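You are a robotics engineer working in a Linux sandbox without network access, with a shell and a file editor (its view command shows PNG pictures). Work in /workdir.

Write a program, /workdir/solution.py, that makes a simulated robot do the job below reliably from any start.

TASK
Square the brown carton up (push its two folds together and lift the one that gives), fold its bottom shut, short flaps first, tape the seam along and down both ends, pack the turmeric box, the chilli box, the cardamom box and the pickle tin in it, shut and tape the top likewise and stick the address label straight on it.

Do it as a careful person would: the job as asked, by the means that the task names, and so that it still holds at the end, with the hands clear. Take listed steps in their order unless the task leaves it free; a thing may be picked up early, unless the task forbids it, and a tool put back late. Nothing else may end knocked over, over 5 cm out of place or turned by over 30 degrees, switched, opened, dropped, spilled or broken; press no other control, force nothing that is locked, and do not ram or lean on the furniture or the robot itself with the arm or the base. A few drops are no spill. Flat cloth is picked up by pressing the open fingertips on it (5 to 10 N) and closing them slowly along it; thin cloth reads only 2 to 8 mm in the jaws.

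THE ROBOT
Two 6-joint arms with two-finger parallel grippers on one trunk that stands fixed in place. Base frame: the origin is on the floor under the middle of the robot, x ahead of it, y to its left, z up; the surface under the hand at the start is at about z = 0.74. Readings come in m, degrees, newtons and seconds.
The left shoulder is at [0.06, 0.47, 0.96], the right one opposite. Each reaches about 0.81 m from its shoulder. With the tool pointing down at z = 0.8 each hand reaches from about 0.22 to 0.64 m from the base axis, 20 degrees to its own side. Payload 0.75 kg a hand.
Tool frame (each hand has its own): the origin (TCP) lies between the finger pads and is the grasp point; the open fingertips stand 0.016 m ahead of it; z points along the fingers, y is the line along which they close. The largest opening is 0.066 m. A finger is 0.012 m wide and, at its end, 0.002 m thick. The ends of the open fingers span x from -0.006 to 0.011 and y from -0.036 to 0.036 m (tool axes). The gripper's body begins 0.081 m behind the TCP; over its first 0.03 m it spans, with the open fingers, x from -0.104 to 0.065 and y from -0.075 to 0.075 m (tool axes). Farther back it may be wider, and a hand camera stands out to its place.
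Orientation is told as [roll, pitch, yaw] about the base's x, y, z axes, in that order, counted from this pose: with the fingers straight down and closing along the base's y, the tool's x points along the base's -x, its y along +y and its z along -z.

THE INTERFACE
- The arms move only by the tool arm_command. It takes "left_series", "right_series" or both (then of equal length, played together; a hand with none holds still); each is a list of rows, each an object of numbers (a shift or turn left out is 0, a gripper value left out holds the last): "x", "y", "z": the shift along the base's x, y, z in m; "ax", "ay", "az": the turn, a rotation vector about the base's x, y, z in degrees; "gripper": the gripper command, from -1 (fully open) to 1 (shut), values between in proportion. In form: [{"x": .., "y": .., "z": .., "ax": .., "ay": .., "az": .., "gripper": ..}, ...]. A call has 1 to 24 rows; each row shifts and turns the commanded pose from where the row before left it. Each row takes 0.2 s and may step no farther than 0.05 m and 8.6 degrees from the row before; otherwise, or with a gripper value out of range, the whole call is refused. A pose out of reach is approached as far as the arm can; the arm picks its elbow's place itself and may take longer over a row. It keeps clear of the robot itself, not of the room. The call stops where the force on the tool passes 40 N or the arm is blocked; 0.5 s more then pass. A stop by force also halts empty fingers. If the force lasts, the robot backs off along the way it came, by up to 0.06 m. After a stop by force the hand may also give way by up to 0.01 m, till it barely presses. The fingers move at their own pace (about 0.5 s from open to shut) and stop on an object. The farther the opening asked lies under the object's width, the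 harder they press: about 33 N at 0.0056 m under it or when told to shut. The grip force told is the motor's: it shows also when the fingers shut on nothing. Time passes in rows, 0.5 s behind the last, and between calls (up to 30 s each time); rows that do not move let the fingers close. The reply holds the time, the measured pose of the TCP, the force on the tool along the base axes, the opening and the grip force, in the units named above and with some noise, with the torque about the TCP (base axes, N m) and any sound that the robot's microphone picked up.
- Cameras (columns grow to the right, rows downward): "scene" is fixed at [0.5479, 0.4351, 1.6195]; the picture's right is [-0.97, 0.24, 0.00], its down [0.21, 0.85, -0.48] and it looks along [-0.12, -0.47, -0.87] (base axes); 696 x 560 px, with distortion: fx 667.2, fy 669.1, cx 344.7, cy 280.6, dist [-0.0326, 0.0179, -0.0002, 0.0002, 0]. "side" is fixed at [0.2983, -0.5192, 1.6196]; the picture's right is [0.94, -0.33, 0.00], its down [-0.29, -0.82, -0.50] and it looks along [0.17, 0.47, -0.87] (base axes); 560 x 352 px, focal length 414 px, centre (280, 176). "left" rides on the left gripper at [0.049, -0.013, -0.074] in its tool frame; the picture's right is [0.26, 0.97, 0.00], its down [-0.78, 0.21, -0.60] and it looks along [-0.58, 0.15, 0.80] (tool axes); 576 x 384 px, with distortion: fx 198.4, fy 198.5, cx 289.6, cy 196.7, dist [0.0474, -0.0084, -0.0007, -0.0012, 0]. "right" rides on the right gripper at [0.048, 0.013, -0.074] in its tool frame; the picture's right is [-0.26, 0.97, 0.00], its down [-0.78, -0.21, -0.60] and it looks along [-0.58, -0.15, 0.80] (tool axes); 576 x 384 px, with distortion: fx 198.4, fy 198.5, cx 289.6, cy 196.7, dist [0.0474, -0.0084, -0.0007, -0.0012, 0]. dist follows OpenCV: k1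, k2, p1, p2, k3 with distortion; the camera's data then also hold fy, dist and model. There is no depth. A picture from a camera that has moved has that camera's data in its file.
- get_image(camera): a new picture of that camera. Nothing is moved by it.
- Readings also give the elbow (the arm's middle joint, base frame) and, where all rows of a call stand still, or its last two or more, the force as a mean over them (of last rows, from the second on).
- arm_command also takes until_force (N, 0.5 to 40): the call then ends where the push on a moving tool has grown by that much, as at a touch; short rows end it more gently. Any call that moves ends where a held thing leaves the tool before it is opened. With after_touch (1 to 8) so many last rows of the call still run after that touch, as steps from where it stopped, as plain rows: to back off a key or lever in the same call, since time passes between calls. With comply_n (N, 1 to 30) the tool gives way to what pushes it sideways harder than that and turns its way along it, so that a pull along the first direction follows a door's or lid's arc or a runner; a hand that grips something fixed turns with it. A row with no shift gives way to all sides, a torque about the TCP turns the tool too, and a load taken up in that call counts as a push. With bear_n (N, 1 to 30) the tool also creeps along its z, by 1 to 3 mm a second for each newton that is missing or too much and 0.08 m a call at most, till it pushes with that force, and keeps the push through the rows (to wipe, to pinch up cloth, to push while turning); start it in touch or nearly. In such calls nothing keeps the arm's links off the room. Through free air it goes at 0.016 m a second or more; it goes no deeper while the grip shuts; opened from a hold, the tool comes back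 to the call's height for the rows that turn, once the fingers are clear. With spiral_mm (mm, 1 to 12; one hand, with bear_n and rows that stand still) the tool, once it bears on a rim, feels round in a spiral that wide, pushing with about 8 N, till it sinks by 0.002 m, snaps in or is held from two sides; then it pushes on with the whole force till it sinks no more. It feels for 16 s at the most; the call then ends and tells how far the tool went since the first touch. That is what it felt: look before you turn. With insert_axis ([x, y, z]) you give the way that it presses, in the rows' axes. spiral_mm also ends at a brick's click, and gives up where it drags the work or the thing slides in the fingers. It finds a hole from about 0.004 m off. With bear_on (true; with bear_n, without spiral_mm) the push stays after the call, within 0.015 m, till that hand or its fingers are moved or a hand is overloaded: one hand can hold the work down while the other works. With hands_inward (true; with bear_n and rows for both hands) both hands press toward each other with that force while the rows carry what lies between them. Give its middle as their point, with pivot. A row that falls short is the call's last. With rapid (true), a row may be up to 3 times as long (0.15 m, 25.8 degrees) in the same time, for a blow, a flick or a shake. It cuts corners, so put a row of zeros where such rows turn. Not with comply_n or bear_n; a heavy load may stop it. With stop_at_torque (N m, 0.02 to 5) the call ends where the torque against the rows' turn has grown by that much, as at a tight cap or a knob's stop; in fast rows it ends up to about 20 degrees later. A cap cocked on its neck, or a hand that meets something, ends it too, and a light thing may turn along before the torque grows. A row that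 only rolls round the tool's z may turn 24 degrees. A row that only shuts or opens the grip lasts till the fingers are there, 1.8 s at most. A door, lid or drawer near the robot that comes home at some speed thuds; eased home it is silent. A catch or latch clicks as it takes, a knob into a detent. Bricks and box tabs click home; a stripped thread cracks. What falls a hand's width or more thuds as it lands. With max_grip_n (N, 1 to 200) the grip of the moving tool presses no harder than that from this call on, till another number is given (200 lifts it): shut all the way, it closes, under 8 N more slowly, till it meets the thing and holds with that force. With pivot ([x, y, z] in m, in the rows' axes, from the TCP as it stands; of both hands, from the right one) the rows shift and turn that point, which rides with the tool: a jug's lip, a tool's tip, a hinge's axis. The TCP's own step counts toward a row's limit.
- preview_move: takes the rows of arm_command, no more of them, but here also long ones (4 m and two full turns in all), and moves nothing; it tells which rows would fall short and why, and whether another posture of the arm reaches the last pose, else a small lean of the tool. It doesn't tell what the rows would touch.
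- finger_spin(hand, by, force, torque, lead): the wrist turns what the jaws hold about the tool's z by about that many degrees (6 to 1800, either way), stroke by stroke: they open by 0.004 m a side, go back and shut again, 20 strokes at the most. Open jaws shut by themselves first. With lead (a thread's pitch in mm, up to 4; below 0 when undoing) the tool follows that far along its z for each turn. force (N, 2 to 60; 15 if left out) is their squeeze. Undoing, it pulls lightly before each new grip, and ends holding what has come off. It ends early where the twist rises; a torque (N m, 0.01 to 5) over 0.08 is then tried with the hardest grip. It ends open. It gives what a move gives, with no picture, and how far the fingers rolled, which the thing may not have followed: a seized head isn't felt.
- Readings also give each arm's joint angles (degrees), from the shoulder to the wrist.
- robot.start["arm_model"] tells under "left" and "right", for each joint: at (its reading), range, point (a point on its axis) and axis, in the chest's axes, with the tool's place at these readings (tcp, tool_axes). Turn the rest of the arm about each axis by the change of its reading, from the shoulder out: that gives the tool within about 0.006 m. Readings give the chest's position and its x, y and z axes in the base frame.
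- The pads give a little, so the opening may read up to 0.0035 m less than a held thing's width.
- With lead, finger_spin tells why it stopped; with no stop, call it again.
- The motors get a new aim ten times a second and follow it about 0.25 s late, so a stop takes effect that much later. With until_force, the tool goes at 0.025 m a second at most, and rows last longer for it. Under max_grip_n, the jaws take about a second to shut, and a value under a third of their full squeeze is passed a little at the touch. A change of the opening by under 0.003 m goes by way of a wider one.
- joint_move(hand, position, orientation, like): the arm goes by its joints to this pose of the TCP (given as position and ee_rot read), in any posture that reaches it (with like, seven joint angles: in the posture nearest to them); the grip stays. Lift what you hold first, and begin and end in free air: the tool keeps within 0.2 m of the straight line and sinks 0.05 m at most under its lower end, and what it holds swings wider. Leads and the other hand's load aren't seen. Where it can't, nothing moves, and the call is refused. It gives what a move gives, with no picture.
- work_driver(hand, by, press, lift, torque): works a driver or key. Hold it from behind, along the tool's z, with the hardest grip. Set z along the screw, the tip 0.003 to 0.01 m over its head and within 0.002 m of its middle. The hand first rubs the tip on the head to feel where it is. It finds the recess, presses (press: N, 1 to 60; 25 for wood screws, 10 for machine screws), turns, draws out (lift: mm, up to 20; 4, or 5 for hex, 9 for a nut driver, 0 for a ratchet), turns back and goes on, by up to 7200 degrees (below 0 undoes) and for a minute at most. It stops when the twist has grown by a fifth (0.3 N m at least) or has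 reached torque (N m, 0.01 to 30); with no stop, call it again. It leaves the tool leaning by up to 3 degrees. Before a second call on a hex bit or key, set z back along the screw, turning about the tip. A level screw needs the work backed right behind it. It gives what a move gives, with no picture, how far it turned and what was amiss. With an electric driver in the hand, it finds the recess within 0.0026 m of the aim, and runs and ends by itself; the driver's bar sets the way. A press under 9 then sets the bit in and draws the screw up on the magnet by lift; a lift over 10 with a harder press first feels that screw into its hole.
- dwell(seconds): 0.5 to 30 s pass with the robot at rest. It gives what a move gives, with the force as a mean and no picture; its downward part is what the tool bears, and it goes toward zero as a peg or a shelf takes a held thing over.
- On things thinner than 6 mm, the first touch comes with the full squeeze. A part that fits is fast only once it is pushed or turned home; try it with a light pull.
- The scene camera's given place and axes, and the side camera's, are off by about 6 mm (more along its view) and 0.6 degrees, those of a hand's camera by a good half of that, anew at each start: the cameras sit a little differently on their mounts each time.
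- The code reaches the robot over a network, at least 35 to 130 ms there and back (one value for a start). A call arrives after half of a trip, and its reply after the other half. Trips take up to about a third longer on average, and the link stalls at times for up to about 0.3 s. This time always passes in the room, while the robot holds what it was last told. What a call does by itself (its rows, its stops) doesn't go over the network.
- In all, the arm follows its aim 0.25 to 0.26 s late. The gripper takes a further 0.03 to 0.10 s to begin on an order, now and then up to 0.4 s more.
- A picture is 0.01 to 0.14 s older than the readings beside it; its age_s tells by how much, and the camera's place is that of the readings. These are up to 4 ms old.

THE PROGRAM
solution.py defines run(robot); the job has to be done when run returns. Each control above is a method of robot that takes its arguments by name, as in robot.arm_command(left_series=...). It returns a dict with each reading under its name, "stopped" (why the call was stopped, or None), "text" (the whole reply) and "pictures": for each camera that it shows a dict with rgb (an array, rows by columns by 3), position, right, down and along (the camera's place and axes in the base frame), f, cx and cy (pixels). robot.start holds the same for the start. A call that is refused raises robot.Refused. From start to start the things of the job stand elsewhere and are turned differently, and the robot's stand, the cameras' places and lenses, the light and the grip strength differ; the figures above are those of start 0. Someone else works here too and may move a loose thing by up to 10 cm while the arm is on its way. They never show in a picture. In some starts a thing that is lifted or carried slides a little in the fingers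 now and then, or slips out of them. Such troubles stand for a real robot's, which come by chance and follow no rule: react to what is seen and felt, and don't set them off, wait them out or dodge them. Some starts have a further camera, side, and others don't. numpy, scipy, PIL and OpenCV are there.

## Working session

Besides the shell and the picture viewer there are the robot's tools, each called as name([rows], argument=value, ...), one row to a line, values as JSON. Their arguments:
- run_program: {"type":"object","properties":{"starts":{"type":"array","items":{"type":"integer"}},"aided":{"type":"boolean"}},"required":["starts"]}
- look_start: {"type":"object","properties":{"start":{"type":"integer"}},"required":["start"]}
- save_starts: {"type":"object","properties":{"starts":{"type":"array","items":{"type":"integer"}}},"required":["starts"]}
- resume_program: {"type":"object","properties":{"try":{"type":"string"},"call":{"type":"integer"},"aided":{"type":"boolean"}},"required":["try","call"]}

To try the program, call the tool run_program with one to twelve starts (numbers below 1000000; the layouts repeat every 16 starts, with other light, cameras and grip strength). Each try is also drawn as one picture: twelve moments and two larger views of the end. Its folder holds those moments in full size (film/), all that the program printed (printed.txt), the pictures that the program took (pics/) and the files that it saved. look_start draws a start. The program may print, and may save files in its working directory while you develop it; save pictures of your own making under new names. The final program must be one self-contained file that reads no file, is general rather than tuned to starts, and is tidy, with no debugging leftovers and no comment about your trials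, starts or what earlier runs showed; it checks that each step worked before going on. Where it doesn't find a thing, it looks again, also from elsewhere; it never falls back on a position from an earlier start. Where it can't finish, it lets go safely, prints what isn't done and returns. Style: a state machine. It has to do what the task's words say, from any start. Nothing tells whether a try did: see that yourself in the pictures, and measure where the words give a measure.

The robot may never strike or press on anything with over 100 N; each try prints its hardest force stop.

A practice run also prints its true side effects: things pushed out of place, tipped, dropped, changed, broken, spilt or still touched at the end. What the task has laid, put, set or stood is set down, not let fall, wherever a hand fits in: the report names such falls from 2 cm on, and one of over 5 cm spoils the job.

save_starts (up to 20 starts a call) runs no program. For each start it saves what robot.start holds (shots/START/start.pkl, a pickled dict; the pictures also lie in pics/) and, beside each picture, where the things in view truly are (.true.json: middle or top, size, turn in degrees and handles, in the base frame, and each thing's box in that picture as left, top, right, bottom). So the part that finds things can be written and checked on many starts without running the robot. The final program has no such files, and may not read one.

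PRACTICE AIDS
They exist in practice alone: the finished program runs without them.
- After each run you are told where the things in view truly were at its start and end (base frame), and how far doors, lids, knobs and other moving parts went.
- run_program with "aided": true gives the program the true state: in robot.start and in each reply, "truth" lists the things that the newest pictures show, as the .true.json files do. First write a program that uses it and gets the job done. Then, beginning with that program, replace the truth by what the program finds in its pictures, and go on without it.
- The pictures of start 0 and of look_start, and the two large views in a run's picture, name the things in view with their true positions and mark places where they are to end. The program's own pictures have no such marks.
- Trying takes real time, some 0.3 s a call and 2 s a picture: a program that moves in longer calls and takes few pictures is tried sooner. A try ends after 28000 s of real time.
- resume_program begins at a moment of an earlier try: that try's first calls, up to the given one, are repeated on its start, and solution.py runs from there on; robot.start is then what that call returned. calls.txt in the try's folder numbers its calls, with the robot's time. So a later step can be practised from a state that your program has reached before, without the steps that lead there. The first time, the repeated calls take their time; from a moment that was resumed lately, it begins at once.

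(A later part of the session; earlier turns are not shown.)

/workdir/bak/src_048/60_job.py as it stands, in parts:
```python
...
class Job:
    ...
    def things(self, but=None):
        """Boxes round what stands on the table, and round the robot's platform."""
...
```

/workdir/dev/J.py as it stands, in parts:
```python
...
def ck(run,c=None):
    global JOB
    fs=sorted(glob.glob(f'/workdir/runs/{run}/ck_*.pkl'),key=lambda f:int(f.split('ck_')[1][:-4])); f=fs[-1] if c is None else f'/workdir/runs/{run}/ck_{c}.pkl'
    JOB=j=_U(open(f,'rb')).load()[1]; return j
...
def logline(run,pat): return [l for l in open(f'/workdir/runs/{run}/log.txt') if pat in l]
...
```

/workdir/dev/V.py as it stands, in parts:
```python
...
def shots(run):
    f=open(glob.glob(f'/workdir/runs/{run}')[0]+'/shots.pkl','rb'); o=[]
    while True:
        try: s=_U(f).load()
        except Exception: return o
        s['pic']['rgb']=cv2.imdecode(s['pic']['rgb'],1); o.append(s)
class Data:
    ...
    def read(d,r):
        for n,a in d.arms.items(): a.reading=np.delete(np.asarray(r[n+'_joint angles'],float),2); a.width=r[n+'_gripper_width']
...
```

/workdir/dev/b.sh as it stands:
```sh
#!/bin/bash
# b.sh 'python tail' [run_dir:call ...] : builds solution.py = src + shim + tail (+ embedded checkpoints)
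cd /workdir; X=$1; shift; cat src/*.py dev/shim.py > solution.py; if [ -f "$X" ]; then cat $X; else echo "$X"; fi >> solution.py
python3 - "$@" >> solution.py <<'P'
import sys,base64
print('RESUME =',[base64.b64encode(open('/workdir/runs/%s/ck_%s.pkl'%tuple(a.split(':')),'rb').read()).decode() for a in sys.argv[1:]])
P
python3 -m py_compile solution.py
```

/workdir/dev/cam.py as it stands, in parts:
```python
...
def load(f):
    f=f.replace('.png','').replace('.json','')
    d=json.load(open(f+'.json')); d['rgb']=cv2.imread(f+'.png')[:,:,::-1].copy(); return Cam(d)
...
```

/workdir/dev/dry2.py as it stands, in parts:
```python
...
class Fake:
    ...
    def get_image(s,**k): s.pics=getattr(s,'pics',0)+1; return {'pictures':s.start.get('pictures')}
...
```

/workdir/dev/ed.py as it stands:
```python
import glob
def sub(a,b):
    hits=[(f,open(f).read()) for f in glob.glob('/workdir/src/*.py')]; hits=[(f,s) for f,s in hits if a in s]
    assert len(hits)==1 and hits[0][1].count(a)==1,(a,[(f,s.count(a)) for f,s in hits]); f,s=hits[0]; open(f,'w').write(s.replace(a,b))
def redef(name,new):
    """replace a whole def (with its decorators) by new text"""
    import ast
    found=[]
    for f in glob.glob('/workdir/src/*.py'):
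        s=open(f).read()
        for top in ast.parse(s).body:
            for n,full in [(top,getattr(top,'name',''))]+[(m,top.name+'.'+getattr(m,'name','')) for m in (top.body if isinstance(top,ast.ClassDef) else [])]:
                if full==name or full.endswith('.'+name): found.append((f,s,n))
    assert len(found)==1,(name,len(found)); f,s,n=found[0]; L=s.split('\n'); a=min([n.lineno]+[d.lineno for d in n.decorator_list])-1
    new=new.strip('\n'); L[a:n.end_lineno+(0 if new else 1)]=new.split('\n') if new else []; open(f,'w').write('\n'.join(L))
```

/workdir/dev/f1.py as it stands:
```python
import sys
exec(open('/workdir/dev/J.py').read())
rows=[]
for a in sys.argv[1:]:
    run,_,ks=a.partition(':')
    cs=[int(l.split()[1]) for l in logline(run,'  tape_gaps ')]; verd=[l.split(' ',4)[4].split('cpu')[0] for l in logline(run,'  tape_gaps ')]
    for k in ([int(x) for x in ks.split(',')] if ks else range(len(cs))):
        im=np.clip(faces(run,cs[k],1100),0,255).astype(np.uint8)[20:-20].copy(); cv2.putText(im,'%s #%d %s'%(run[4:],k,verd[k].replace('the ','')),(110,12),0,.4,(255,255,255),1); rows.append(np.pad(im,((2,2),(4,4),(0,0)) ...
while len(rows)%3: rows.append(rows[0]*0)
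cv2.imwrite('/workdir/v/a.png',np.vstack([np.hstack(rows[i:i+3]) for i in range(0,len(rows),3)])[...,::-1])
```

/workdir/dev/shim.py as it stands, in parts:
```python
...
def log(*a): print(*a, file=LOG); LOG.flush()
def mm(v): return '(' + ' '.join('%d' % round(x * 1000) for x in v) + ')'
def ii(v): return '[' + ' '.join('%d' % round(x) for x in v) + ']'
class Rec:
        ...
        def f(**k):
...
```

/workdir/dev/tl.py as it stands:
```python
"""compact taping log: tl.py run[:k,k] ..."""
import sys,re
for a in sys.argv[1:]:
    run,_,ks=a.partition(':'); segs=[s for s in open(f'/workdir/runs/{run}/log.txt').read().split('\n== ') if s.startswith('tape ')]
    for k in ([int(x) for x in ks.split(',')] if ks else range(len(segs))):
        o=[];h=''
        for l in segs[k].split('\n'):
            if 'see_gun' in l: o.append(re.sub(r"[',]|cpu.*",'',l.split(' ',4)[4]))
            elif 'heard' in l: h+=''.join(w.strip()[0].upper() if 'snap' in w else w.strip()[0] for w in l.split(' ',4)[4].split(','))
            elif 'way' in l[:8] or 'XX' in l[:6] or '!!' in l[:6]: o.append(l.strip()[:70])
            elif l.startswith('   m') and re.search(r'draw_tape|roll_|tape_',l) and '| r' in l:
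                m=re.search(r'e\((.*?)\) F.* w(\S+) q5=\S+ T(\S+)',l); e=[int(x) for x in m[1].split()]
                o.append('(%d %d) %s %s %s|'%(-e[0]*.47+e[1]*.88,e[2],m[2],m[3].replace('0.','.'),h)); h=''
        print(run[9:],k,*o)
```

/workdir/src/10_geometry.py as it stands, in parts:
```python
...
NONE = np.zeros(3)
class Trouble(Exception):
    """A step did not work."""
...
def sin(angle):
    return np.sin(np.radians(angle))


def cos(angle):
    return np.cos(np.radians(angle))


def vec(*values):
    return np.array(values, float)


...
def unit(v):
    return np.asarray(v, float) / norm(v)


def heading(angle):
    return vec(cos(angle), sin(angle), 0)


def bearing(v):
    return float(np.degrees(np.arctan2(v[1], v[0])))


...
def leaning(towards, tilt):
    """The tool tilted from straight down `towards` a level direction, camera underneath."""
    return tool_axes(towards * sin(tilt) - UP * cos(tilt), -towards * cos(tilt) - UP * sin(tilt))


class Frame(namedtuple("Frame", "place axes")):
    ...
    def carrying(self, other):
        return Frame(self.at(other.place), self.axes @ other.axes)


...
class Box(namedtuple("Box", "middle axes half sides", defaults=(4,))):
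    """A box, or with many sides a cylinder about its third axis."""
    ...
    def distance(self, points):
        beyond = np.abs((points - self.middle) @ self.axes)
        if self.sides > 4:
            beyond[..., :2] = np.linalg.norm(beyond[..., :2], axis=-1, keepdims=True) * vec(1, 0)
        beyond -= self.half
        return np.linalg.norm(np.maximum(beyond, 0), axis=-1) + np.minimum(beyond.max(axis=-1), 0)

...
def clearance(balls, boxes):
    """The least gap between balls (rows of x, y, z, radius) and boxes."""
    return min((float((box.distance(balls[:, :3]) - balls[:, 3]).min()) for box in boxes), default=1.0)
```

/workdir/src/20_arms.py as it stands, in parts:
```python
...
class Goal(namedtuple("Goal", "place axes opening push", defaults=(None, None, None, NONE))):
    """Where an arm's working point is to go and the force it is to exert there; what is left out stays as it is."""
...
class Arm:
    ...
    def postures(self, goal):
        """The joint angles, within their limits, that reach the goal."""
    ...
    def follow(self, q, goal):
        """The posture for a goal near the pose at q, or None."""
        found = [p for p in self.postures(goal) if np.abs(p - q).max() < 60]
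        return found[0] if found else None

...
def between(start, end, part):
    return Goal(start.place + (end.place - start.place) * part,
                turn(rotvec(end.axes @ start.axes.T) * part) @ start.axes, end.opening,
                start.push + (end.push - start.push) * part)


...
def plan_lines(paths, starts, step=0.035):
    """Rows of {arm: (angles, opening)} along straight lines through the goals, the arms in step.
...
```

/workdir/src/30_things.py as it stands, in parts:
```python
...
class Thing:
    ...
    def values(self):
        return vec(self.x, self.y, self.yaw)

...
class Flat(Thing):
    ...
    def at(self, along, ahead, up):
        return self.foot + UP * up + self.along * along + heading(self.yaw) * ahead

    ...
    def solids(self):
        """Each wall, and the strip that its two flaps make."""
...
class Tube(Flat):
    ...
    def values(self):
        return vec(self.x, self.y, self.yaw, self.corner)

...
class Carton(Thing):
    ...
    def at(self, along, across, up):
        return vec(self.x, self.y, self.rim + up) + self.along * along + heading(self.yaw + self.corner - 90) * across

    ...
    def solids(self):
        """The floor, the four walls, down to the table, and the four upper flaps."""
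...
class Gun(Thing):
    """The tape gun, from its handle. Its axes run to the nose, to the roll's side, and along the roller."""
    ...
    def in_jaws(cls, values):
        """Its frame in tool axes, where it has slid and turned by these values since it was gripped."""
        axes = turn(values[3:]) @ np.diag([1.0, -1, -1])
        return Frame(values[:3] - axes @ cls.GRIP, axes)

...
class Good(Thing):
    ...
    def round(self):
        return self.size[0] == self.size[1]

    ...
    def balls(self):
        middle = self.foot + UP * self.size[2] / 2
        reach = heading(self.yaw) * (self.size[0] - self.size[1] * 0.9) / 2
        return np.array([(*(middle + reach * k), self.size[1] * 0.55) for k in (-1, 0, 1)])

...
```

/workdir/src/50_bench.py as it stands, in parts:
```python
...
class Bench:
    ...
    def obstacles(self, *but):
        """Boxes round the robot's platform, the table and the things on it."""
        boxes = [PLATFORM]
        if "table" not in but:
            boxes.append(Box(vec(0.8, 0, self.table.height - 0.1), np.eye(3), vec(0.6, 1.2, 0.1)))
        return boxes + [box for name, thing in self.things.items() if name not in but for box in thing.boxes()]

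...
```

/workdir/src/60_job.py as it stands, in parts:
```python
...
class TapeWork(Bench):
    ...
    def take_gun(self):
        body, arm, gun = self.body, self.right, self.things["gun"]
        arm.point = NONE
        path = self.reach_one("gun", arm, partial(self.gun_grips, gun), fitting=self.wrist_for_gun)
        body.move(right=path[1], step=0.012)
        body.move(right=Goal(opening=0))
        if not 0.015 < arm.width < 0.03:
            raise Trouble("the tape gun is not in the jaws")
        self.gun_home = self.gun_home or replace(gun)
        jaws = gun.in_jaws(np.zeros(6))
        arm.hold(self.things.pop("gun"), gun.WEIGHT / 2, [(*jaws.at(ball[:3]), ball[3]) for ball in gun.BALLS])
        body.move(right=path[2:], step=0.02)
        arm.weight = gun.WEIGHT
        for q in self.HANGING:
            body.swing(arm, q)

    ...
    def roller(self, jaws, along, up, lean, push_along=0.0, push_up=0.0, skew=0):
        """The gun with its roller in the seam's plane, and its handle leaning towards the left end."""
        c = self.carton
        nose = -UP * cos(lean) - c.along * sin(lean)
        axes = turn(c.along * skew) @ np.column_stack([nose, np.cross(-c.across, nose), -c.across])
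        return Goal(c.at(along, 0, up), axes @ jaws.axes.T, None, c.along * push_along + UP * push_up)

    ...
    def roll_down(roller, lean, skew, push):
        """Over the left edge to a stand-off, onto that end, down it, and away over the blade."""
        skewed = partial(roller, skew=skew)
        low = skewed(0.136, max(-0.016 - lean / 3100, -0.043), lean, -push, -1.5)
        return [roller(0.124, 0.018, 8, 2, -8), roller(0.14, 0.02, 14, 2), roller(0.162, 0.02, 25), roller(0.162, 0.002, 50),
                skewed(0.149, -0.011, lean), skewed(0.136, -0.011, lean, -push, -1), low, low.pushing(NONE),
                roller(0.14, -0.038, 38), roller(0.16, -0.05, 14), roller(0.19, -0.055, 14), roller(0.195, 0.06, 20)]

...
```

```bash
cd /workdir; python3 - <<'E'
exec(open('/workdir/dev/ed.py').read())
sub('''        body, arm, gun = self.body, self.right, self.things["gun"]
        arm.point = NONE
''','''        body, arm, gun = self.body, self.right, self.things["gun"]
        if isinstance(gun, FallenGun):
            raise Trouble("the tape gun was not found")
        arm.point = NONE
''')
E
python3 dev/tl.py 060_start45 060_start41 | cut -c1-420; python3 dev/f1.py 060_start45 060_start41; grep "  table" runs/060_start45/log.txt runs/060_start41/log.txt | cut -c1-200
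```

```text
45 0 ((190 28 -8) [-1 0 -1])  (0 1) 21.0 -.36 rr| (-11 4) 21.5 .19 | (1 2) 21.2 -.09 r| (2 0) 21.2 -.02 rr| (2 -1) 21.2 -.01 rr| way 0 (0 4) 21.2 .47 r| (2 2) 20.9 .34 r| (-11 -2) 21.0 .23 r| (8 -1) 21.0 .22 S|
45 1 ((195 22 -17) [0 5 -3])  (0 -2) 20.4 -.24 rrr| (-8 0) 19.3 .19 | (4 -2) 19.3 -.08 r| (1 -1) 19.3 .11 rr| (2 -2) 19.3 .13 rr| way 4 (-5 4) 19.3 .35 | (3 1) 19.9 .65 | (-14 -1) 20.2 .62 | (8 1) 19.2 .23 S|
45 2 ((193 24 -17) [-1 5 -2])  (0 -1) 21.5 -.38 rr| (-8 4) 19.8 .17 | (3 -1) 19.8 .05 r| (0 -3) 19.8 .05 rrr| (-1 -3) 19.8 .02 rrr| way 4 (-5 1) 20.2 .41 r| (2 1) 22.0 .73 | (-20 1) 22.0 .74 | (9 2) 19.6 .20 S|
45 3 ((197 26 -1) [-1 -1 -2])  (0 1) 22.2 -.30 rSrSr| (-8 5) 19.2 .20 | (1 -3) 19.2 -.05 r| (-1 0) 19.2 -.03 rr| (-1 -1) 19.2 .02 rrr| way 4 (-8 1) 19.2 .43 r| (0 0) 21.5 .74 r| (-22 2) 21.2 .71 | (11 0) 19.1 .23 S|
41 0 ((191 30 -7) [0 0 -1])  (0 1) 21.9 -.42 rr| (-10 5) 21.7 .08 | (0 0) 21.6 -.15 | (0 0) 21.6 -.05 rr| (0 0) 21.6 -.13 rrr| way 1 (-5 -3) 21.6 .50 r| (2 3) 22.5 .48 r| (-10 0) 22.6 .52 r| (9 2) 22.1 .17 S|
41 1 ((192 29 -11) [-1 0 -1])  (-1 1) 23.3 -.29 rrr| (-6 5) 21.7 .22 | (0 1) 21.7 -.09 | (0 0) 21.7 -.02 S| (0 1) 21.7 -.07 | way 4 (-8 -2) 21.6 .39 | (2 1) 23.5 .64 r| (-11 -1) 23.5 .59 Sr| (10 0) 22.8 .20 S|
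41 2 ((191 29 -13) [-1 2 -1])  (0 3) 24.3 -.28 rSrSr| (-3 5) 21.9 .19 | (0 1) 21.9 -.03 | (-2 -1) 21.9 -.04 rr| (0 -3) 21.7 .04 rrr| way 4 (-23 36) 30.4 -1.63 rS| (1 2) 25.8 .76 | (-21 4) 25.9 .49 | (4 1) 21.7 .21 |
runs/060_start45/log.txt:  table (741 304 429) [array([ 0.9, -0.1,  0. , -2.2, -2. , -0.5]), array([ 1. , -0.3, -0. , -2.5, -1.2,  0.8])] 
runs/060_start41/log.txt:  table (740 252 283) [array([ 0.2,  0.1,  0.2, -2.6, -0.3,  0.2]), array([ 0.4, -0.1, -0.1,  0.6, -2.4,  2.9])] 
```

View /workdir/v/a.png

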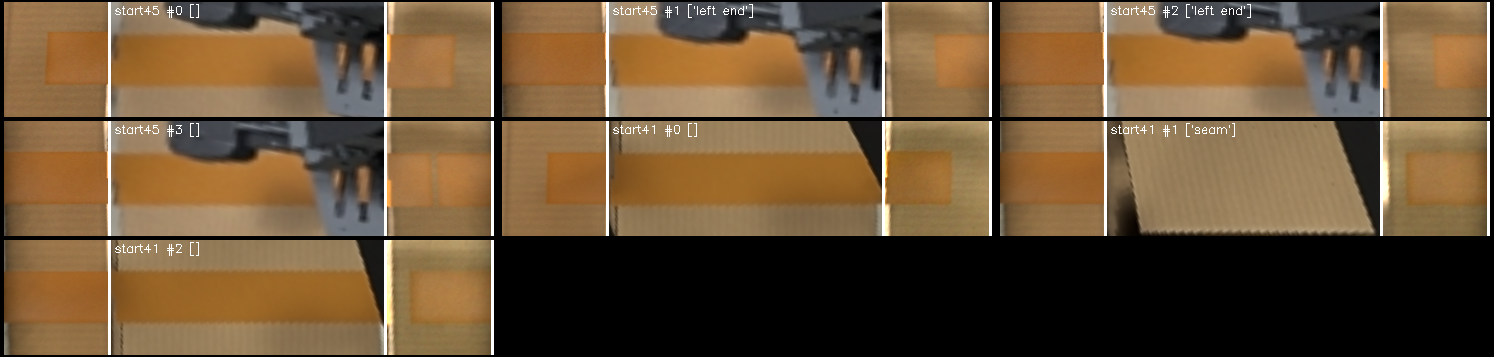

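```bash
cd /workdir; cat dev/tl.py | sed -n 8,16p | cut -c1-260; python3 dev/tl.py 060_start{1,4,11,38,44,46} 060_start{15,35}| cut -c1-420; python3 dev/f1.py 060_start{1,4,11,38,44,46}
```

```text
            if 'see_gun' in l: o.append(re.sub(r"[',]|cpu.*",'',l.split(' ',4)[4]))
            elif 'heard' in l: h+=''.join(w.strip()[0].upper() if 'snap' in w else w.strip()[0] for w in l.split(' ',4)[4].split(','))
            elif 'way' in l[:8] or 'XX' in l[:6] or '!!' in l[:6]: o.append(l.strip()[:70])
            elif l.startswith('   m') and re.search(r'draw_tape|roll_|tape_',l) and '| r' in l:
                m=re.search(r'e\((.*?)\) F.* w(\S+) q5=\S+ T(\S+)',l); e=[int(x) for x in m[1].split()]
                o.append('(%d %d) %s %s %s|'%(-e[0]*.47+e[1]*.88,e[2],m[2],m[3].replace('0.','.'),h)); h=''
        print(run[9:],k,*o)
1 0 ((191 32 -3) [-1 -1 0])  (-1 -2) 21.5 -.39 rr| (-10 3) 21.5 .15 | (-1 1) 21.5 -.07 r| (-1 0) 21.5 -.14 rr| (-1 0) 21.5 -.15 rr| way 0 (-8 -2) 21.5 .45 r| (3 3) 21.9 .45 r| (-14 -1) 22.2 .28 r| (10 1) 21.7 .20 S|
1 1 ((192 32 -6) [-1 -1 0])  (-1 1) 23.1 -.37 rr| (-12 2) 21.6 .17 | (-1 2) 21.6 -.13 | (0 -1) 21.9 -.06 rrr| (-1 -2) 21.9 -.05 rrr| way 4 (-8 3) 21.9 .35 r| (2 1) 23.1 .62 r| (-13 1) 23.4 .58 Sr| (10 2) 22.2 .20 S|
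4 0 ((188 36 4) [-1 -4 1])  (0 0) 22.1 -.41 rr| (-10 2) 22.1 .16 | (0 2) 22.1 -.20 | (0 0) 22.1 -.23 rr| (0 0) 22.1 -.18 rrr| way 0 (-4 -3) 22.1 .41 r| (2 1) 22.2 .46 r| (-4 0) 22.2 .31 r| (11 2) 22.1 .17 S|
4 1 ((190 34 2) [-1 -3 0])  (-2 2) 24.6 -.38 rSrSr| (-4 2) 21.8 .17 | (0 -1) 21.8 -.11 r| (0 0) 21.8 -.08 rrr| (0 0) 21.8 -.13 rrr| way 4 (-5 -1) 21.8 .36 r| (3 0) 24.6 .67 r| (-17 0) 24.9 .67 Sr| (9 2) 22.1 .16 S|
11 0 ((190 31 -16) [-1 3 -1])  (0 2) 21.7 -.41 rr| (-7 5) 21.7 .17 | (0 5) 21.7 -.02 | (0 -1) 21.7 .03 rrr| (0 -1) 21.7 .05 rrr| way 0 (-2 2) 21.7 .47 | (4 2) 21.5 .39 r| (-10 -1) 21.5 .38 r| (9 4) 21.5 .22 S|
11 1 ((189 30 -9) [-1 1 -1])  (0 0) 22.5 -.37 rr| (-9 1) 21.6 .22 | (-2 2) 21.6 .02 r| (-2 -1) 21.6 .00 rrr| (0 -2) 21.6 .02 rr| way 4 (-7 2) 21.6 .37 r| (2 0) 22.5 .73 r| (-6 2) 22.9 .67 rSr| (8 4) 22.9 .22 rS|
38 0 ((188 34 -20) [-1 4 0])  (1 -1) 21.8 -.40 rrr| (-9 6) 21.8 .18 | (0 1) 21.8 -.15 | (0 1) 21.8 -.07 rrr| (0 0) 21.8 -.15 rrr| way 0 (-2 -4) 21.8 .48 r| (3 1) 21.8 .33 r| (-9 1) 21.8 .32 r| (9 6) 21.8 .23 S|
38 1 ((189 34 0) [-1 -3 1])  (0 3) 22.4 -.28 rr| (-11 5) 21.6 .20 | (0 2) 21.6 -.09 r| (0 -2) 21.6 -.05 rr| (-1 -2) 21.6 -.01 rrrr| way 4 (-8 2) 21.6 .35 r| (0 -1) 22.4 .59 r| (-11 0) 22.8 .61 | (9 1) 22.2 .19 S|
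44 0 ((189 36 -27) [0 5 1])  (0 -1) 20.2 -.46 rr| (-10 4) 20.2 .24 | (0 0) 20.2 -.15 | (0 0) 19.9 -.09 rr| (0 -1) 19.9 -.12 rrr| way 1 (-3 -3) 19.9 .43 r| (3 1) 19.9 .58 r| (-4 2) 19.9 .45 r| (11 4) 19.9 .26 S|
44 1 ((189 36 -25) [0 4 1])  (0 2) 19.9 -.22 rr| (-8 1) 19.9 .22 | (0 -1) 19.9 -.18 r| (-1 0) 19.9 -.16 rr| (-4 -1) 19.9 -.14 rrr| way 4 (-7 -3) 19.9 .37 r| (0 1) 19.9 .72 r| (-1 4) 19.9 .67 r| (11 3) 19.9 .22 S|
46 0 ((190 33 15) [-1 -7 0])  (-1 1) 21.7 -.43 rr| (-11 5) 21.7 .21 | (0 2) 21.7 -.16 | (-1 -1) 21.7 -.14 rr| (0 0) 21.7 -.15 rrr| way 0 (-4 -4) 21.7 .48 r| (2 2) 21.7 .44 r| (-4 -1) 21.7 .31 r| (12 5) 21.7 .25 S|
46 1 ((189 32 -21) [-1 4 0])  (0 1) 22.5 -.18 rr| (-5 5) 21.8 .20 | (2 1) 21.8 -.06 r| (1 -1) 21.8 .03 rrr| (2 -1) 21.7 .01 rrr| way 4 (-6 0) 21.7 .36 r| (1 0) 22.1 .64 r| (-9 -1) 22.5 .62 | (9 -2) 21.8 .28 S|
15 0 ((192 36 -21) [0 3 1])  (0 -1) 19.9 -.44 rr| (-8 3) 19.9 .16 | (0 1) 19.9 -.03 r| (-1 -1) 19.9 -.10 rr| (0 -1) 20.4 -.14 rrr| way 0 (-6 -3) 20.4 .48 r| (1 3) 20.4 .32 r| (-5 1) 20.4 .30 r| (11 2) 20.4 .20 S| !! arm_command 196 316.1 stopped in row 2 (right hand): the held thing XX Trouble('the right arm was stopped on its way') ['tape:1995', 'put_
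15 1 XX Trouble('the gun is not in sight') ['tape:1987', 'take_gun:1703', '
35 0 ((189 31 -15) [0 3 0])  (0 1) 21.7 -.42 rr| (-9 4) 21.7 .16 | (0 -1) 21.7 -.13 | (0 0) 21.7 -.07 rrr| (-1 -2) 21.7 -.04 rrr| way 1 (-4 -2) 21.7 .44 r| (4 2) 21.8 .67 r| (-5 0) 21.8 .40 r| (10 1) 21.9 .21 S|
```

View /workdir/v/a.png

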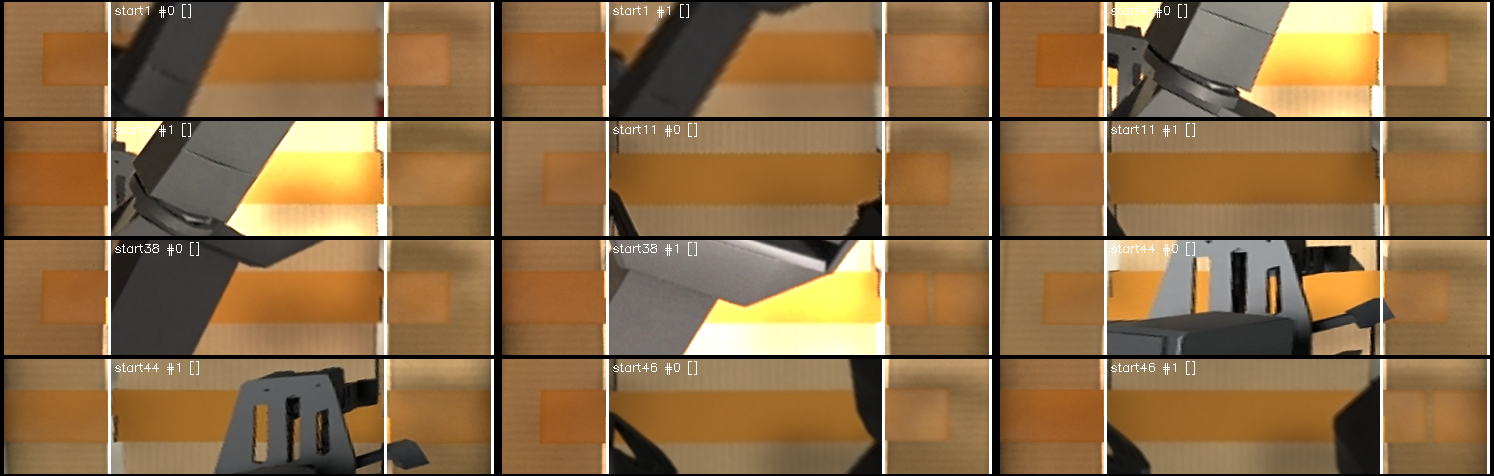

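```bash
cd /workdir; cat > dev/cm.py <<'E'
"""carton's seen shift (along, across, yaw) during each taping, and left hand's error while holding"""
import sys,re,numpy as np
for run in sys.argv[1:]:
    L=open(f'/workdir/runs/{run}/log.txt').read().split('== tape ')[1:]; o=[]
    for seg in L:
        if 'tape_gaps' not in seg or 'way ' not in seg: continue
        a,b=seg.split('\n  way ',1); P=r'see \d+ carton .*?Carton \((\S+) (\S+)\) yaw (\S+)'
        p,q=np.array(re.findall(P,a)[-1],float),np.array(re.findall(P,b)[0],float); y=np.radians(p[2]); d=q-p
        e=np.array(re.findall(r'hold_beside\S+ \| l .*? e\((.*?)\)',a)[-1].split(),float)
        o.append('%s al %d ac %d yaw %.1f L(%d %d %d)'%(p.round().astype(int).tolist(),-d[0]*np.sin(y)+d[1]*np.cos(y),d[0]*np.cos(y)+d[1]*np.sin(y),d[2],-e[0]*np.sin(y)+e[1]*np.cos(y),e[0]*np.cos(y)+e[1]*np.sin(y),e[2]))
    print(run,' ; '.join(o))
E
python3 dev/cm.py 060_start{1,4,11,38,41,44,45,46}; awk '/^== tape/{n++} n==3' runs/060_start41/log.txt | grep -v "heard\|tint" | sed -n 8,26p | cut -c1-200
```

```text
060_start1 [421, -189, 27] al -1 ac 3 yaw 1.3 L(0 -1 1) ; [436, -187, 26] al 2 ac 1 yaw 0.2 L(1 0 1)
060_start4 [433, -185, 26] al -4 ac 0 yaw 1.2 L(1 -1 1) ; [436, -189, 26] al 0 ac 0 yaw 0.2 L(2 3 0)
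060_start11 [415, -192, 28] al -13 ac 1 yaw 2.8 L(3 0 1) ; [437, -189, 26] al 1 ac 0 yaw 0.0 L(0 -1 0)
060_start38 [417, -184, 28] al -8 ac 2 yaw 2.0 L(1 0 1) ; [437, -192, 24] al 0 ac 0 yaw 0.4 L(-1 -2 0)
060_start41 [410, -194, 27] al -1 ac 0 yaw 0.5 L(0 -1 2) ; [435, -189, 26] al -1 ac 0 yaw 0.4 L(1 5 2) ; [449, -223, 25] al 0 ac 0 yaw 0.8 L(0 1 1)
060_start44 [410, -184, 29] al -5 ac 1 yaw 1.1 L(0 -1 2) ; [437, -183, 25] al 0 ac 0 yaw 0.2 L(0 0 1)
060_start45 [422, -190, 27] al -11 ac 2 yaw 3.0 L(0 -1 1) ; [439, -186, 26] al 1 ac 0 yaw 0.3 L(2 1 0) ; [438, -184, 27] al 0 ac 0 yaw 0.4 L(2 0 0) ; [438, -182, 27] al 1 ac 0 yaw 0.3 L(0 0 0)
060_start46 [412, -186, 25] al -2 ac 2 yaw 1.5 L(1 4 2) ; [437, -187, 26] al 1 ac 0 yaw 0.2 L(0 0 0)
  see_gun_in_hand 613 ('(191 29 -13)', '[-1 2 -1]') cpu 0.1
   a 615 draw_tape:1781 r (518 -371 797) e(1 0 -1) [-22 45 110 -48 -70 78] 4.2s
  see 619 carton moved 3.0 Carton (449 -223) yaw 25.0 corner 92.2 flaps [82 90 87 88] sup 0.64 n 267 doubt (3 5) cpu 0.8  | true (521 -189 792) y-65.0 t90 btf=90 ftf=90 ltf=90 lw=88 rbf=89 rtf=91
   a 621 draw_tape:1781 r (517 -369 799) e(0 -1 1) [-22 44 110 -48 -70 77] 2.8s
   m 622 draw_tape:1784 | r (504 -340 872) e(1 0 3) F[6 -3 -12] w24.3 q5=-68 T-0.28
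   m 623 draw_tape:1790 | r (496 -323 877) e(2 -3 5) F[9 1 -7] w21.9 q5=-40 T0.19
   m 626 draw_tape:1792 | r (492 -316 859) e(0 0 1) F[5 -2 9] w21.9 q5=-46 T-0.03
   m 627 draw_tape:1796 | r (455 -240 858) e(0 -3 -1) F[-1 -4 13] w21.9 q5=-45 T-0.04
   m 628 hold_beside_seam:1773 | l (465 -101 876) e(-2 0 1) F[-2 2 3] w10.4 q5=35 T-0.11
   m 629 hold_beside_seam:1775 | l (475 -125 852) e(1 1 1) F[-2 3 19] w10.4 q5=33 T-0.03
   m 630 draw_tape:1798 | r (405 -135 856) e(-2 -2 -3) F[0 -6 10] w21.7 q5=-50 T0.04
  way 4
   m 631 draw_tape:1800 | r (410 -103 865) e(24 -14 36) F[-1 -14 13] w30.4 q5=-57 T-1.63
   m 634 draw_tape:1802 | l (480 -122 853) e(6 5 2) F[7 -7 18] w10.4 q5=33 T0.03 | r (401 -115 829) e(10 -15 0) F[-3 14 -10] w25.8 q5=-57 T0.76
   m 635 draw_tape:1803 | r (406 -117 802) e(14 -17 4) F[-6 -1 3] w25.9 q5=-58 T0.49
   m 637 draw_tape:1804 | r (365 -42 901) e(-1 5 1) F[0 0 -10] w21.7 q5=-53 T0.21
   m 638 draw_tape:1806 | l (464 -42 901) e(1 -4 5) F[9 -8 -3] w10.4 q5=37 T-0.03
   m 646 put_gun_back:1727 | r (462 -675 773) e(-4 2 1) F[1 0 2] w21.6 q5=56 T0.04
   m 647 put_gun_back:1730 | r (462 -674 764) e(-4 3 2) F[-6 3 10] w21.6 q5=55 T0.09
```

```bash
cd /workdir; awk '/^== tape/{n++} n==2' runs/060_start41/log.txt | grep "see.*carton" | cut -c1-200; awk '/^== tape/{n++} n==2' runs/060_start45/log.txt | grep "draw_tape:180[0-3]" | cut -c1-200; 
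cat src/10_geometry.py src/20_arms.py > solution.py; cat >> solution.py <<'E'
def run(robot):
    import pickle
    o=[robot.get_image(camera=c) for c in ('right','left','scene')]
    print([t for t in o[0]['truth'] if t['name'] in ('red tape gun','brown carton','brown carton inside')])
    pickle.dump((robot.start,o),open('o.pkl','wb'))
E
```

```text
  see 542 carton moved 0.2 Carton (435 -189) yaw 25.6 corner 92.3 flaps [90 91 91 89] sup 0.67 n 273 doubt (3 5) cpu 0.8  | true (507 -154 792) y-65.0 t90 btf=90 ftf=90 ltf=90 lw=88 rtf=91
  see 582 carton moved 2.2 Carton (436 -190) yaw 26.0 corner 93.9 flaps [90 90 91 92] sup 0.58 n 408 doubt (2 4) cpu 1.0  | true (507 -154 792) y-65.0 t90 btf=53 ftf=52 ltf=88 lw=88 rtf=91
  see 589 carton moved 41.3 Carton (451 -226) yaw 24.9 corner 91.8 flaps [84 90 89 87] sup 0.69 n 385 doubt (3 4) cpu 0.9  | true (522 -192 792) y-65.0 t90 btf=53 ftf=52 ltf=88 lw=88 rbf=89 rtf=91
  see 594 carton moved 0.9 Carton (451 -225) yaw 24.8 corner 92.0 flaps [83 90 87 87] sup 0.71 n 375 doubt (3 4) cpu 0.8  | true (522 -192 792) y-65.0 t90 btf=53 ftf=53 ltf=88 lw=88 rbf=89 rtf=91
   m 539 draw_tape:1800 | r (382 -54 834) e(10 -1 4) F[-2 -11 1] w19.3 q5=-53 T0.35
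   m 541 draw_tape:1802 | l (460 -84 853) e(-1 3 1) F[-3 1 18] w10.1 q5=53 T0.14 | r (383 -73 828) e(4 -9 -2) F[-2 15 -11] w19.9 q5=-56 T0.65
   m 542 draw_tape:1803 | r (385 -78 799) e(7 -13 -1) F[-4 -3 3] w20.2 q5=-57 T0.62
```

resume_program(try="060_start45", call=542, aided=true)

```text
start 45: the program ran to its end; ended at 812 s after 3 calls; force stops 0; side effects: pa carton front top is still touched; pa gun is still touched; picture: runs/063_start45/film.png
truly, at the start (base frame, m): brown carton middle [0.462, -0.131, 0.742], turned -91.0 degrees; turmeric box middle [0.346, 0.12, 0.757], turned 4.0 degrees; brown carton inside top [0.418, -0.131, 0.828], turned -91.0 degrees; chilli box middle [0.375, 0.249, 0.757], turned 23.0 degrees; cardamom box middle [0.474, 0.049, 0.755], turned -159.0 degrees; pickle tin middle [0.548, 0.3, 0.761], turned 117.0 degrees; address label middle [0.582, 0.139, 0.815], turned -82.0 degrees; brown carton left bottom flap middle [0.373, -0.095, 0.749], turned to 0.0 degrees (shut 90.0, open 0.0); brown carton front bottom flap middle [0.368, -0.13, 0.742], turned to 0.0 degrees (shut 90.0, open 0.0); brown carton left wall middle [0.463, -0.096, 0.749], turned to 2.0 degrees (shut 90.0, open 0.0); brown carton back bottom flap middle [0.366, -0.3, 0.752], turned to 0.0 degrees (shut 90.0, open 0.0); label feeder middle [0.607, 0.143, 0.777], turned -82.0 degrees; brown carton back wall middle [0.46, -0.301, 0.752], turned to 178.0 degrees (shut 90.0, open 0.0); brown carton right bottom flap middle [0.369, -0.335, 0.745], turned to -0.0 degrees (shut 90.0, open 0.0); brown carton left top flap middle [0.553, -0.097, 0.749], turned to 0.0 degrees (shut 90.0, open 0.0); brown carton front top flap middle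 [0.556, -0.132, 0.742], turned to 0.0 degrees (shut 90.0, open 0.0)
truly, at the end (base frame, m): brown carton middle [0.509, -0.144, 0.792], turned -63.0 degrees; turmeric box middle [0.443, -0.099, 0.764], turned 117.0 degrees; brown carton inside top [0.431, -0.182, 0.748], turned -63.0 degrees; chilli box middle [0.362, -0.147, 0.764], turned 119.0 degrees; cardamom box middle [0.481, -0.173, 0.761], turned -65.0 degrees; pickle tin middle [0.398, -0.218, 0.766], turned 174.0 degrees; address label middle [0.582, 0.139, 0.815], turned -82.0 degrees; brown carton left top flap middle [0.399, -0.114, 0.839], turned to 90.0 degrees (shut 90.0, open 0.0); red tape gun middle [0.316, 0.042, 0.866], turned -75.0 degrees; brown carton front top flap middle [0.47, -0.163, 0.843], turned to 90.3 degrees (shut 90.0, open 0.0); brown carton left wall middle [0.378, -0.076, 0.792], turned to 87.8 degrees (shut 90.0, open 0.0); brown carton left bottom flap middle [0.399, -0.114, 0.745], turned to 89.7 degrees (shut 90.0, open 0.0); brown carton back top flap middle [0.395, -0.208, 0.843], turned to 90.2 degrees (shut 90.0, open 0.0); brown carton front bottom flap middle [0.47, -0.163, 0.742], turned to 90.0 degrees (shut 90.0, open 0.0); brown carton right top flap middle [0.467, -0.256, 0.839], turned to 90.7 degrees (shut 90.0, open 0.0); brown carton back bottom flap middle [0.395, -0.208, 0.742], turned to 90.0 degrees (shut 90.0, open 0.0)
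truly, parts that move: brown carton left bottom flap turns from 90 (shut) to 0 (open) degrees: 0 at the start, 0 to 94.6 on the way, 89.7 at the end; brown carton front bottom flap turns from 90 (shut) to 0 (open) degrees: 0 at the start, -0.1 to 90.3 on the way, 90 at the end; brown carton left wall turns from 90 (shut) to 0 (open) degrees: 2 at the start, 2 to 135 on the way, 87.8 at the end; brown carton back bottom flap turns from 90 (shut) to 0 (open) degrees: 0 at the start, -1.5 to 90.3 on the way, 90 at the end; brown carton back wall turns from 90 (shut) to 0 (open) degrees: 178 at the start, 45 to 178 on the way, 92.2 at the end; brown carton right bottom flap turns from 90 (shut) to 0 (open) degrees: -0 at the start, -0 to 172 on the way, 89.7 at the end; brown carton left top flap turns from 90 (shut) to 0 (open) degrees: 0 at the start, 0 to 94.7 on the way, 90 at the end; brown carton front top flap turns from 90 (shut) to 0 (open) degrees: 0 at the start, -0.2 to 90.3 on the way, 90.3 at the end
[{'name': 'brown carton', 'centre': [0.509, -0.144, 0.792], 'size': [0.24, 0.101, 0.004], 'yaw': -63.0, 'tilt': 90, 'foot_top_z': [0.742, 0.843]}, {'name': 'brown carton inside', 'top': [0.431, -0.182, 0.748], 'size': [0.228, 0.158], 'yaw': -63.0}, {'name': 'red tape gun', 'centre': [0.316, 0.042, 0.866], 'size': [0.307, 0.125, 0.058], 'yaw': -75.0, 'tilt': 81, 'foot_top_z': [0.761, 0.971], 'handles': [[0.289, 0.133, 0.874]]}]
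```

```bash
cd /workdir; python3 - <<'E'
import pickle,cv2,numpy as np
s,o=pickle.load(open('/workdir/runs/063_start45/o.pkl','rb'))
ims=[list(x['pictures'].values())[0]['rgb'][...,::-1] for x in o]
print(s['right_gripper_width'],s['right_joint angles'])
g=lambda im:(255*(im/255.)**.7).astype(np.uint8)
cv2.imwrite('/workdir/v/a.png',g(np.hstack([ims[0],ims[1],cv2.resize(ims[2],None,fx=384/560,fy=384/560)])))
E
```

```text
0.0206 [78.9, 50.6, 0.0, 86.7, 65.8, -57.5, -115.1]
```

View /workdir/v/a.png

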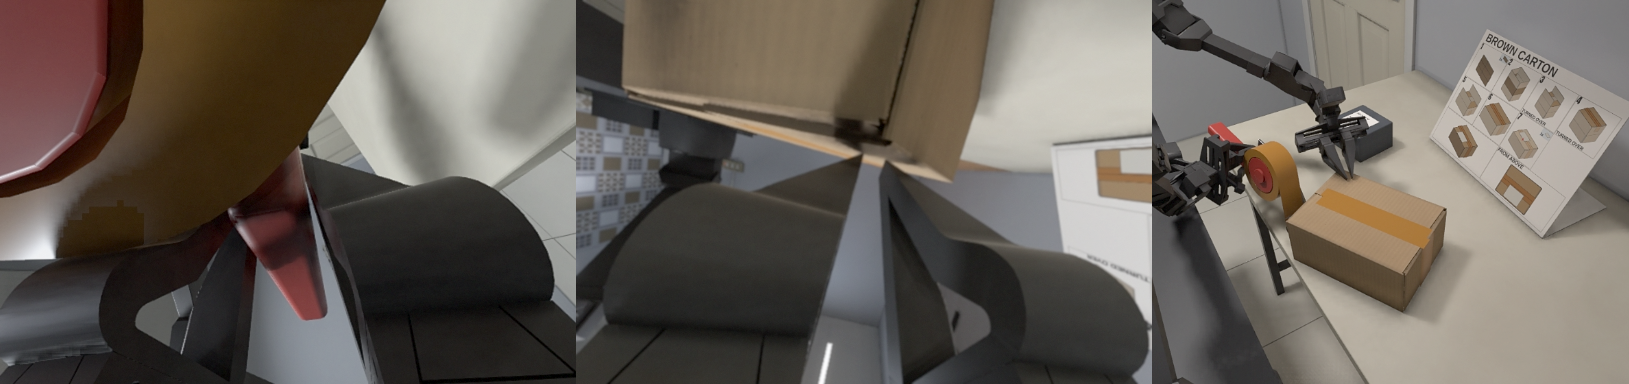

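```bash
cd /workdir; dev/b.sh "STOP = lambda j,n,k: False"; cat > dev/gs.py <<'E'
exec(open('/workdir/dev/J.py').read())
import re
def seat(j,read,t):
    a=j.right; a.reading=np.delete(np.asarray(read['right_joint angles'],float),2); h=a.hand
    c,k=vec(*t['centre']),vec(*t['handles'][0]); d=unit(c-k)@h.axes; p=(k+(c-k)/2-h.place)@h.axes
    return 'dr %.0f pry %.0f %s'%(-np.degrees(np.arcsin(d[2]))/.983,bearing(d)+10.5,mm(p+vec(0,.009,0)))
for run in sys.argv[1:]:
    j=ck(run); S=list(shots(run))
    for l in logline(run,'see_gun_in_hand'):
        c=int(l.split()[1]); o=[]
        for lo,hi in ((c-3,c),(c+3,c+7)):
            s=next(((s,t) for s in S if lo<=s['call']<=hi for t in s['truth'] if 'gun' in t['name']),None)
            if s: o.append(seat(j,s[0]['read'],s[1]))
        print(run,c,re.sub(r"[',]|cpu.*|\n",'',l.split(' ',4)[4]),*o,sep=' | ')
    if run=='060_start45':
        s,o=pickle.load(open('/workdir/runs/063_start45/o.pkl','rb')); print(' at wall',seat(j,s,[t for t in o[0]['truth'] if 'gun' in t['name']][0]))
E
python3 dev/gs.py 060_start{1,4,11,38,41,44,45,46}
```

```text
060_start1 | 256 | ((191 32 -3) [-1 -1 0])  | dr -1 pry -0 (3 0 -12) | dr -1 pry -0 (2 0 -14)
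060_start1 | 594 | ((192 32 -6) [-1 -1 0])  | dr -1 pry 0 (3 0 -13) | dr -1 pry -0 (1 -2 -15)
060_start4 | 232 | ((188 36 4) [-1 -4 1])  | dr -3 pry 1 (1 5 -7) | dr -3 pry -1 (4 4 -6)
060_start4 | 570 | ((190 34 2) [-1 -3 0])  | dr -3 pry -1 (2 4 -8) | dr -3 pry -0 (3 4 -8)
060_start11 | 182 | ((190 31 -16) [-1 3 -1])  | dr 3 pry 0 (4 -3 -5) | dr 3 pry 0 (-2 -3 -7)
060_start11 | 556 | ((189 30 -9) [-1 1 -1])  | dr 2 pry 0 (2 -4 -4) | dr 1 pry -0 (-2 -3 -5)
060_start38 | 209 | ((188 34 -20) [-1 4 0])  | dr 3 pry 0 (3 -1 -12) | dr 3 pry -0 (1 1 -13)
060_start38 | 554 | ((189 34 0) [-1 -3 1])  | dr -2 pry 1 (3 -2 -12) | dr -2 pry 1 (1 -2 -13)
060_start41 | 218 | ((191 30 -7) [0 0 -1])  | dr 1 pry -0 (3 0 -16) | dr -0 pry -0 (1 -2 -17)
060_start41 | 535 | ((192 29 -11) [-1 0 -1])  | dr -0 pry 0 (5 -2 -18) | dr -1 pry -0 (3 -2 -20)
060_start41 | 613 | ((191 29 -13) [-1 2 -1])  | dr 0 pry -0 (3 -1 -17) | dr -0 pry 0 (1 -3 -19)
060_start44 | 246 | ((189 36 -27) [0 5 1])  | dr 3 pry 0 (-1 -1 -10) | dr 4 pry 1 (2 2 -6)
060_start44 | 559 | ((189 36 -25) [0 4 1])  | dr 3 pry 0 (-1 -1 -10) | dr 3 pry 1 (2 2 -6)
060_start45 | 176 | ((190 28 -8) [-1 0 -1])  | dr -1 pry -0 (5 0 -11) | dr -2 pry -1 (3 -4 -14)
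060_start45 | 521 | ((195 22 -17) [0 5 -3])  | dr -0 pry -1 (6 -1 -14) | dr -0 pry -1 (6 -4 -17)
060_start45 | 596 | ((193 24 -17) [-1 5 -2])  | dr 1 pry -1 (6 0 -13) | dr 0 pry -1 (7 -3 -15)
060_start45 | 670 | ((197 26 -1) [-1 -1 -2])  | dr -6 pry -0 (11 0 -14) | dr -5 pry -1 (10 -4 -17)
 at wall dr 13 pry 3 (-1 5 -15)
060_start46 | 194 | ((190 33 15) [-1 -7 0])  | dr -8 pry 1 (7 1 -12) | dr -8 pry 0 (7 0 -13)
060_start46 | 528 | ((189 32 -21) [-1 4 0])  | dr 3 pry 1 (2 2 -13) | dr 4 pry 0 (3 0 -14)
```

```bash
cd /workdir; cat > dev/gg.py <<'E'
exec(open('/workdir/dev/J.py').read())
def gaps(j,tilt=63,ac=.064,al=.075,slants=range(48,75,4),verbose=True):
    c,L,R=j.carton,j.left,j.right; jaws=Gun.in_jaws(np.zeros(6)); R.point=jaws.at(Gun.ROLLER); roller=partial(j.roller,jaws)
    for slant in slants:
        ax=leaning(-heading(c.yaw+slant),tilt)
        if plan_lines({L:[Goal(c.at(0.08, 0, 0.03)),Goal(c.at(al+.025,ac+.004,.035),ax),Goal(c.at(al-.015,ac,0))]},{L:L.aim}): break
    else: return print('no reach')
    q=L.follow(L.aim,Goal(c.at(al,ac,.008),ax)); q=L.postures(Goal(c.at(al,ac,.008),ax))[0] if q is None else q; B=L.balls(q,.01); o=[]
    way=[roller(a,.018,7) for a in (0,.05,.1)]+j.roll_down(roller,*((80,8) if c.upright else (92,0)),6)
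    for a,b in zip(way,way[1:]):
        g=[]
        for p in np.linspace(0,1,6):
            G=between(a,b,p); f=Frame(G.place-G.axes@R.point,G.axes).carrying(jaws)
            bx=[x for _,x in Gun(0,0,0,0).solids(f)[1:]]+[Box(f.at((.11,.01,-.028)),f.axes,vec(.05,.04,.002)),Box(f.at((.2,-.02,-.028)),f.axes,vec(.045,.022,.002))]
            d=np.min([x.distance(B[:,:3])-B[:,3] for x in bx],0); g.append((d.min(),d.argmin()))
        o.append('%d/%d'%(min(g)[0]*1000,min(g)[1]))
    print('slant',slant,ii(q),*o,'things %d'%(1000*clearance(B,j.obstacles('carton'))))
if __name__=='__main__' and len(sys.argv)>1:
  for a in sys.argv[1:]:
    run,c=a.split(':'); gaps(ck(run,int(c)))
E
for s in 45 41 1; do grep "^== tape" runs/060_start$s/log.txt | awk -v s=$s '{printf "060_start%s:%s ",s,$4}'; done > /tmp/l; cat /tmp/l; echo; sed -i 's/^if __name__==.__main__. and len/if len/' dev/gg.py; python3 dev/gg.py $(cat /tmp/l)
```

```text
060_start45:159 060_start45:503 060_start45:579 060_start45:652 060_start41:200 060_start41:516 060_start41:595 060_start1:239 060_start1:574 
slant 48 [41 55 44 64 62 -86] 32/10 25/10 25/10 27/10 35/10 39/18 39/18 44/18 44/18 48/18 39/18 35/10 35/10 39/18 things 137
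slant 56 [41 59 54 73 51 -99] 34/10 25/10 25/10 25/10 23/18 23/18 18/18 13/18 11/18 13/18 12/18 23/18 23/18 23/18 things 77
slant 56 [41 58 55 73 51 -99] 34/10 25/10 25/10 25/10 23/18 23/18 18/18 13/18 11/18 13/18 12/18 23/18 23/18 23/18 things 75
slant 56 [41 58 56 74 51 -100] 34/10 25/10 25/10 25/10 23/18 23/18 18/18 13/18 11/18 13/18 12/18 23/18 23/18 23/18 things 74
slant 48 [42 54 48 65 61 -88] 33/10 25/10 25/10 26/10 34/10 39/18 39/18 44/18 44/18 47/18 39/18 34/10 34/10 39/18 things 114
slant 56 [41 60 53 72 52 -98] 33/10 25/10 25/10 25/10 23/18 23/18 18/18 13/18 11/18 13/18 12/18 23/18 23/18 23/18 things 38
slant 72 [46 60 52 74 34 -90] 31/10 23/10 23/16 12/18 -7/18 -7/18 -13/18 -13/18 -17/18 -17/18 -17/18 -7/18 -7/18 -7/18 things 48
slant 48 [41 54 48 65 61 -88] 33/10 25/10 25/10 26/10 34/10 39/18 39/18 44/18 44/18 47/18 39/18 34/10 34/10 39/18 things 110
slant 56 [41 59 54 73 51 -99] 33/10 25/10 25/10 25/10 23/18 23/18 18/18 13/18 11/18 13/18 12/18 23/18 23/18 23/18 things 35
```

```bash
cd /workdir; sed -i 's/def gaps(j,tilt=63,ac=.064,al=.075,slants=range(48,75,4),verbose=True)/def gaps(j,tilt=63,roll=0,ac=.064,al=.075,slants=range(40,75,2))/; s/ax=leaning(-heading(c.yaw+slant),tilt)/ax=leaning(-heading(c.yaw+slant),tilt)@about_z(roll)/; s/^    print(.slant.,slant,ii(q),\*o,/    print(tilt,roll,ac,al,"slant",slant,ii(q),*sorted(set(o),key=lambda s:int(s.split("\/")[0]))[:3],"carton %d"%(1000*clearance(B[np.linalg.norm(B[:,:3]-c.at(al,ac,0),axis=1)>.03],c.boxes())),/' dev/gg.py; cat > /tmp/t.py <<'E'
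exec(open('/workdir/dev/gg.py').read())
j=ck('060_start1',574)
for tilt,roll,ac,al in product((63,72),(0,-25,-45,30),(.068,),(.075,.09)): gaps(j,tilt,roll,ac,al)
E
python3 /tmp/t.py
```

```text
63 0 0.068 0.075 slant 56 [41 59 54 73 52 -99] 15/18 16/18 17/18 carton 4 things 32
63 0 0.068 0.09 slant 52 [39 59 55 72 56 -101] 22/18 23/18 24/18 carton 8 things 31
63 -25 0.068 0.075 slant 56 [41 59 53 73 52 -73] 17/18 18/18 21/18 carton 6 things 45
63 -25 0.068 0.09 slant 52 [39 59 54 72 56 -76] 21/18 23/18 24/18 carton 7 things 45
63 -45 0.068 0.075 slant 56 [41 59 53 73 52 -53] 26/18 27/18 28/11 carton 2 things 30
63 -45 0.068 0.09 slant 52 [39 59 54 72 56 -56] 28/11 29/18 30/11 carton 4 things 30
63 30 0.068 0.075 slant 56 [41 59 54 73 51 -129] 17/22 18/22 25/22 carton 0 things 31
63 30 0.068 0.09 slant 50 [39 60 52 71 58 -130] 24/22 26/22 27/22 carton 3 things 28
72 0 0.068 0.075 slant 58 [40 60 59 89 52 -113] 14/18 19/18 22/18 carton -1 things 25
72 0 0.068 0.09 slant 54 [38 59 60 87 57 -114] 22/18 27/18 29/10 carton 4 things 23
72 -25 0.068 0.075 slant 58 [40 60 59 89 52 -88] 16/18 18/18 22/18 carton 1 things 27
72 -25 0.068 0.09 slant 54 [38 60 60 87 57 -88] 23/18 24/18 25/18 carton 3 things 27
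72 -45 0.068 0.075 slant 58 [40 60 59 89 52 -68] 27/18 28/11 30/18 carton -2 things 12
72 -45 0.068 0.09 slant 54 [38 60 59 87 57 -68] 28/11 30/11 30/18 carton 0 things 12
72 30 0.068 0.075 slant 58 [40 59 60 89 52 -143] 18/22 19/22 20/22 carton -6 things 17
72 30 0.068 0.09 slant 52 [38 61 57 85 59 -142] 25/22 27/22 29/10 carton -1 things 16
```

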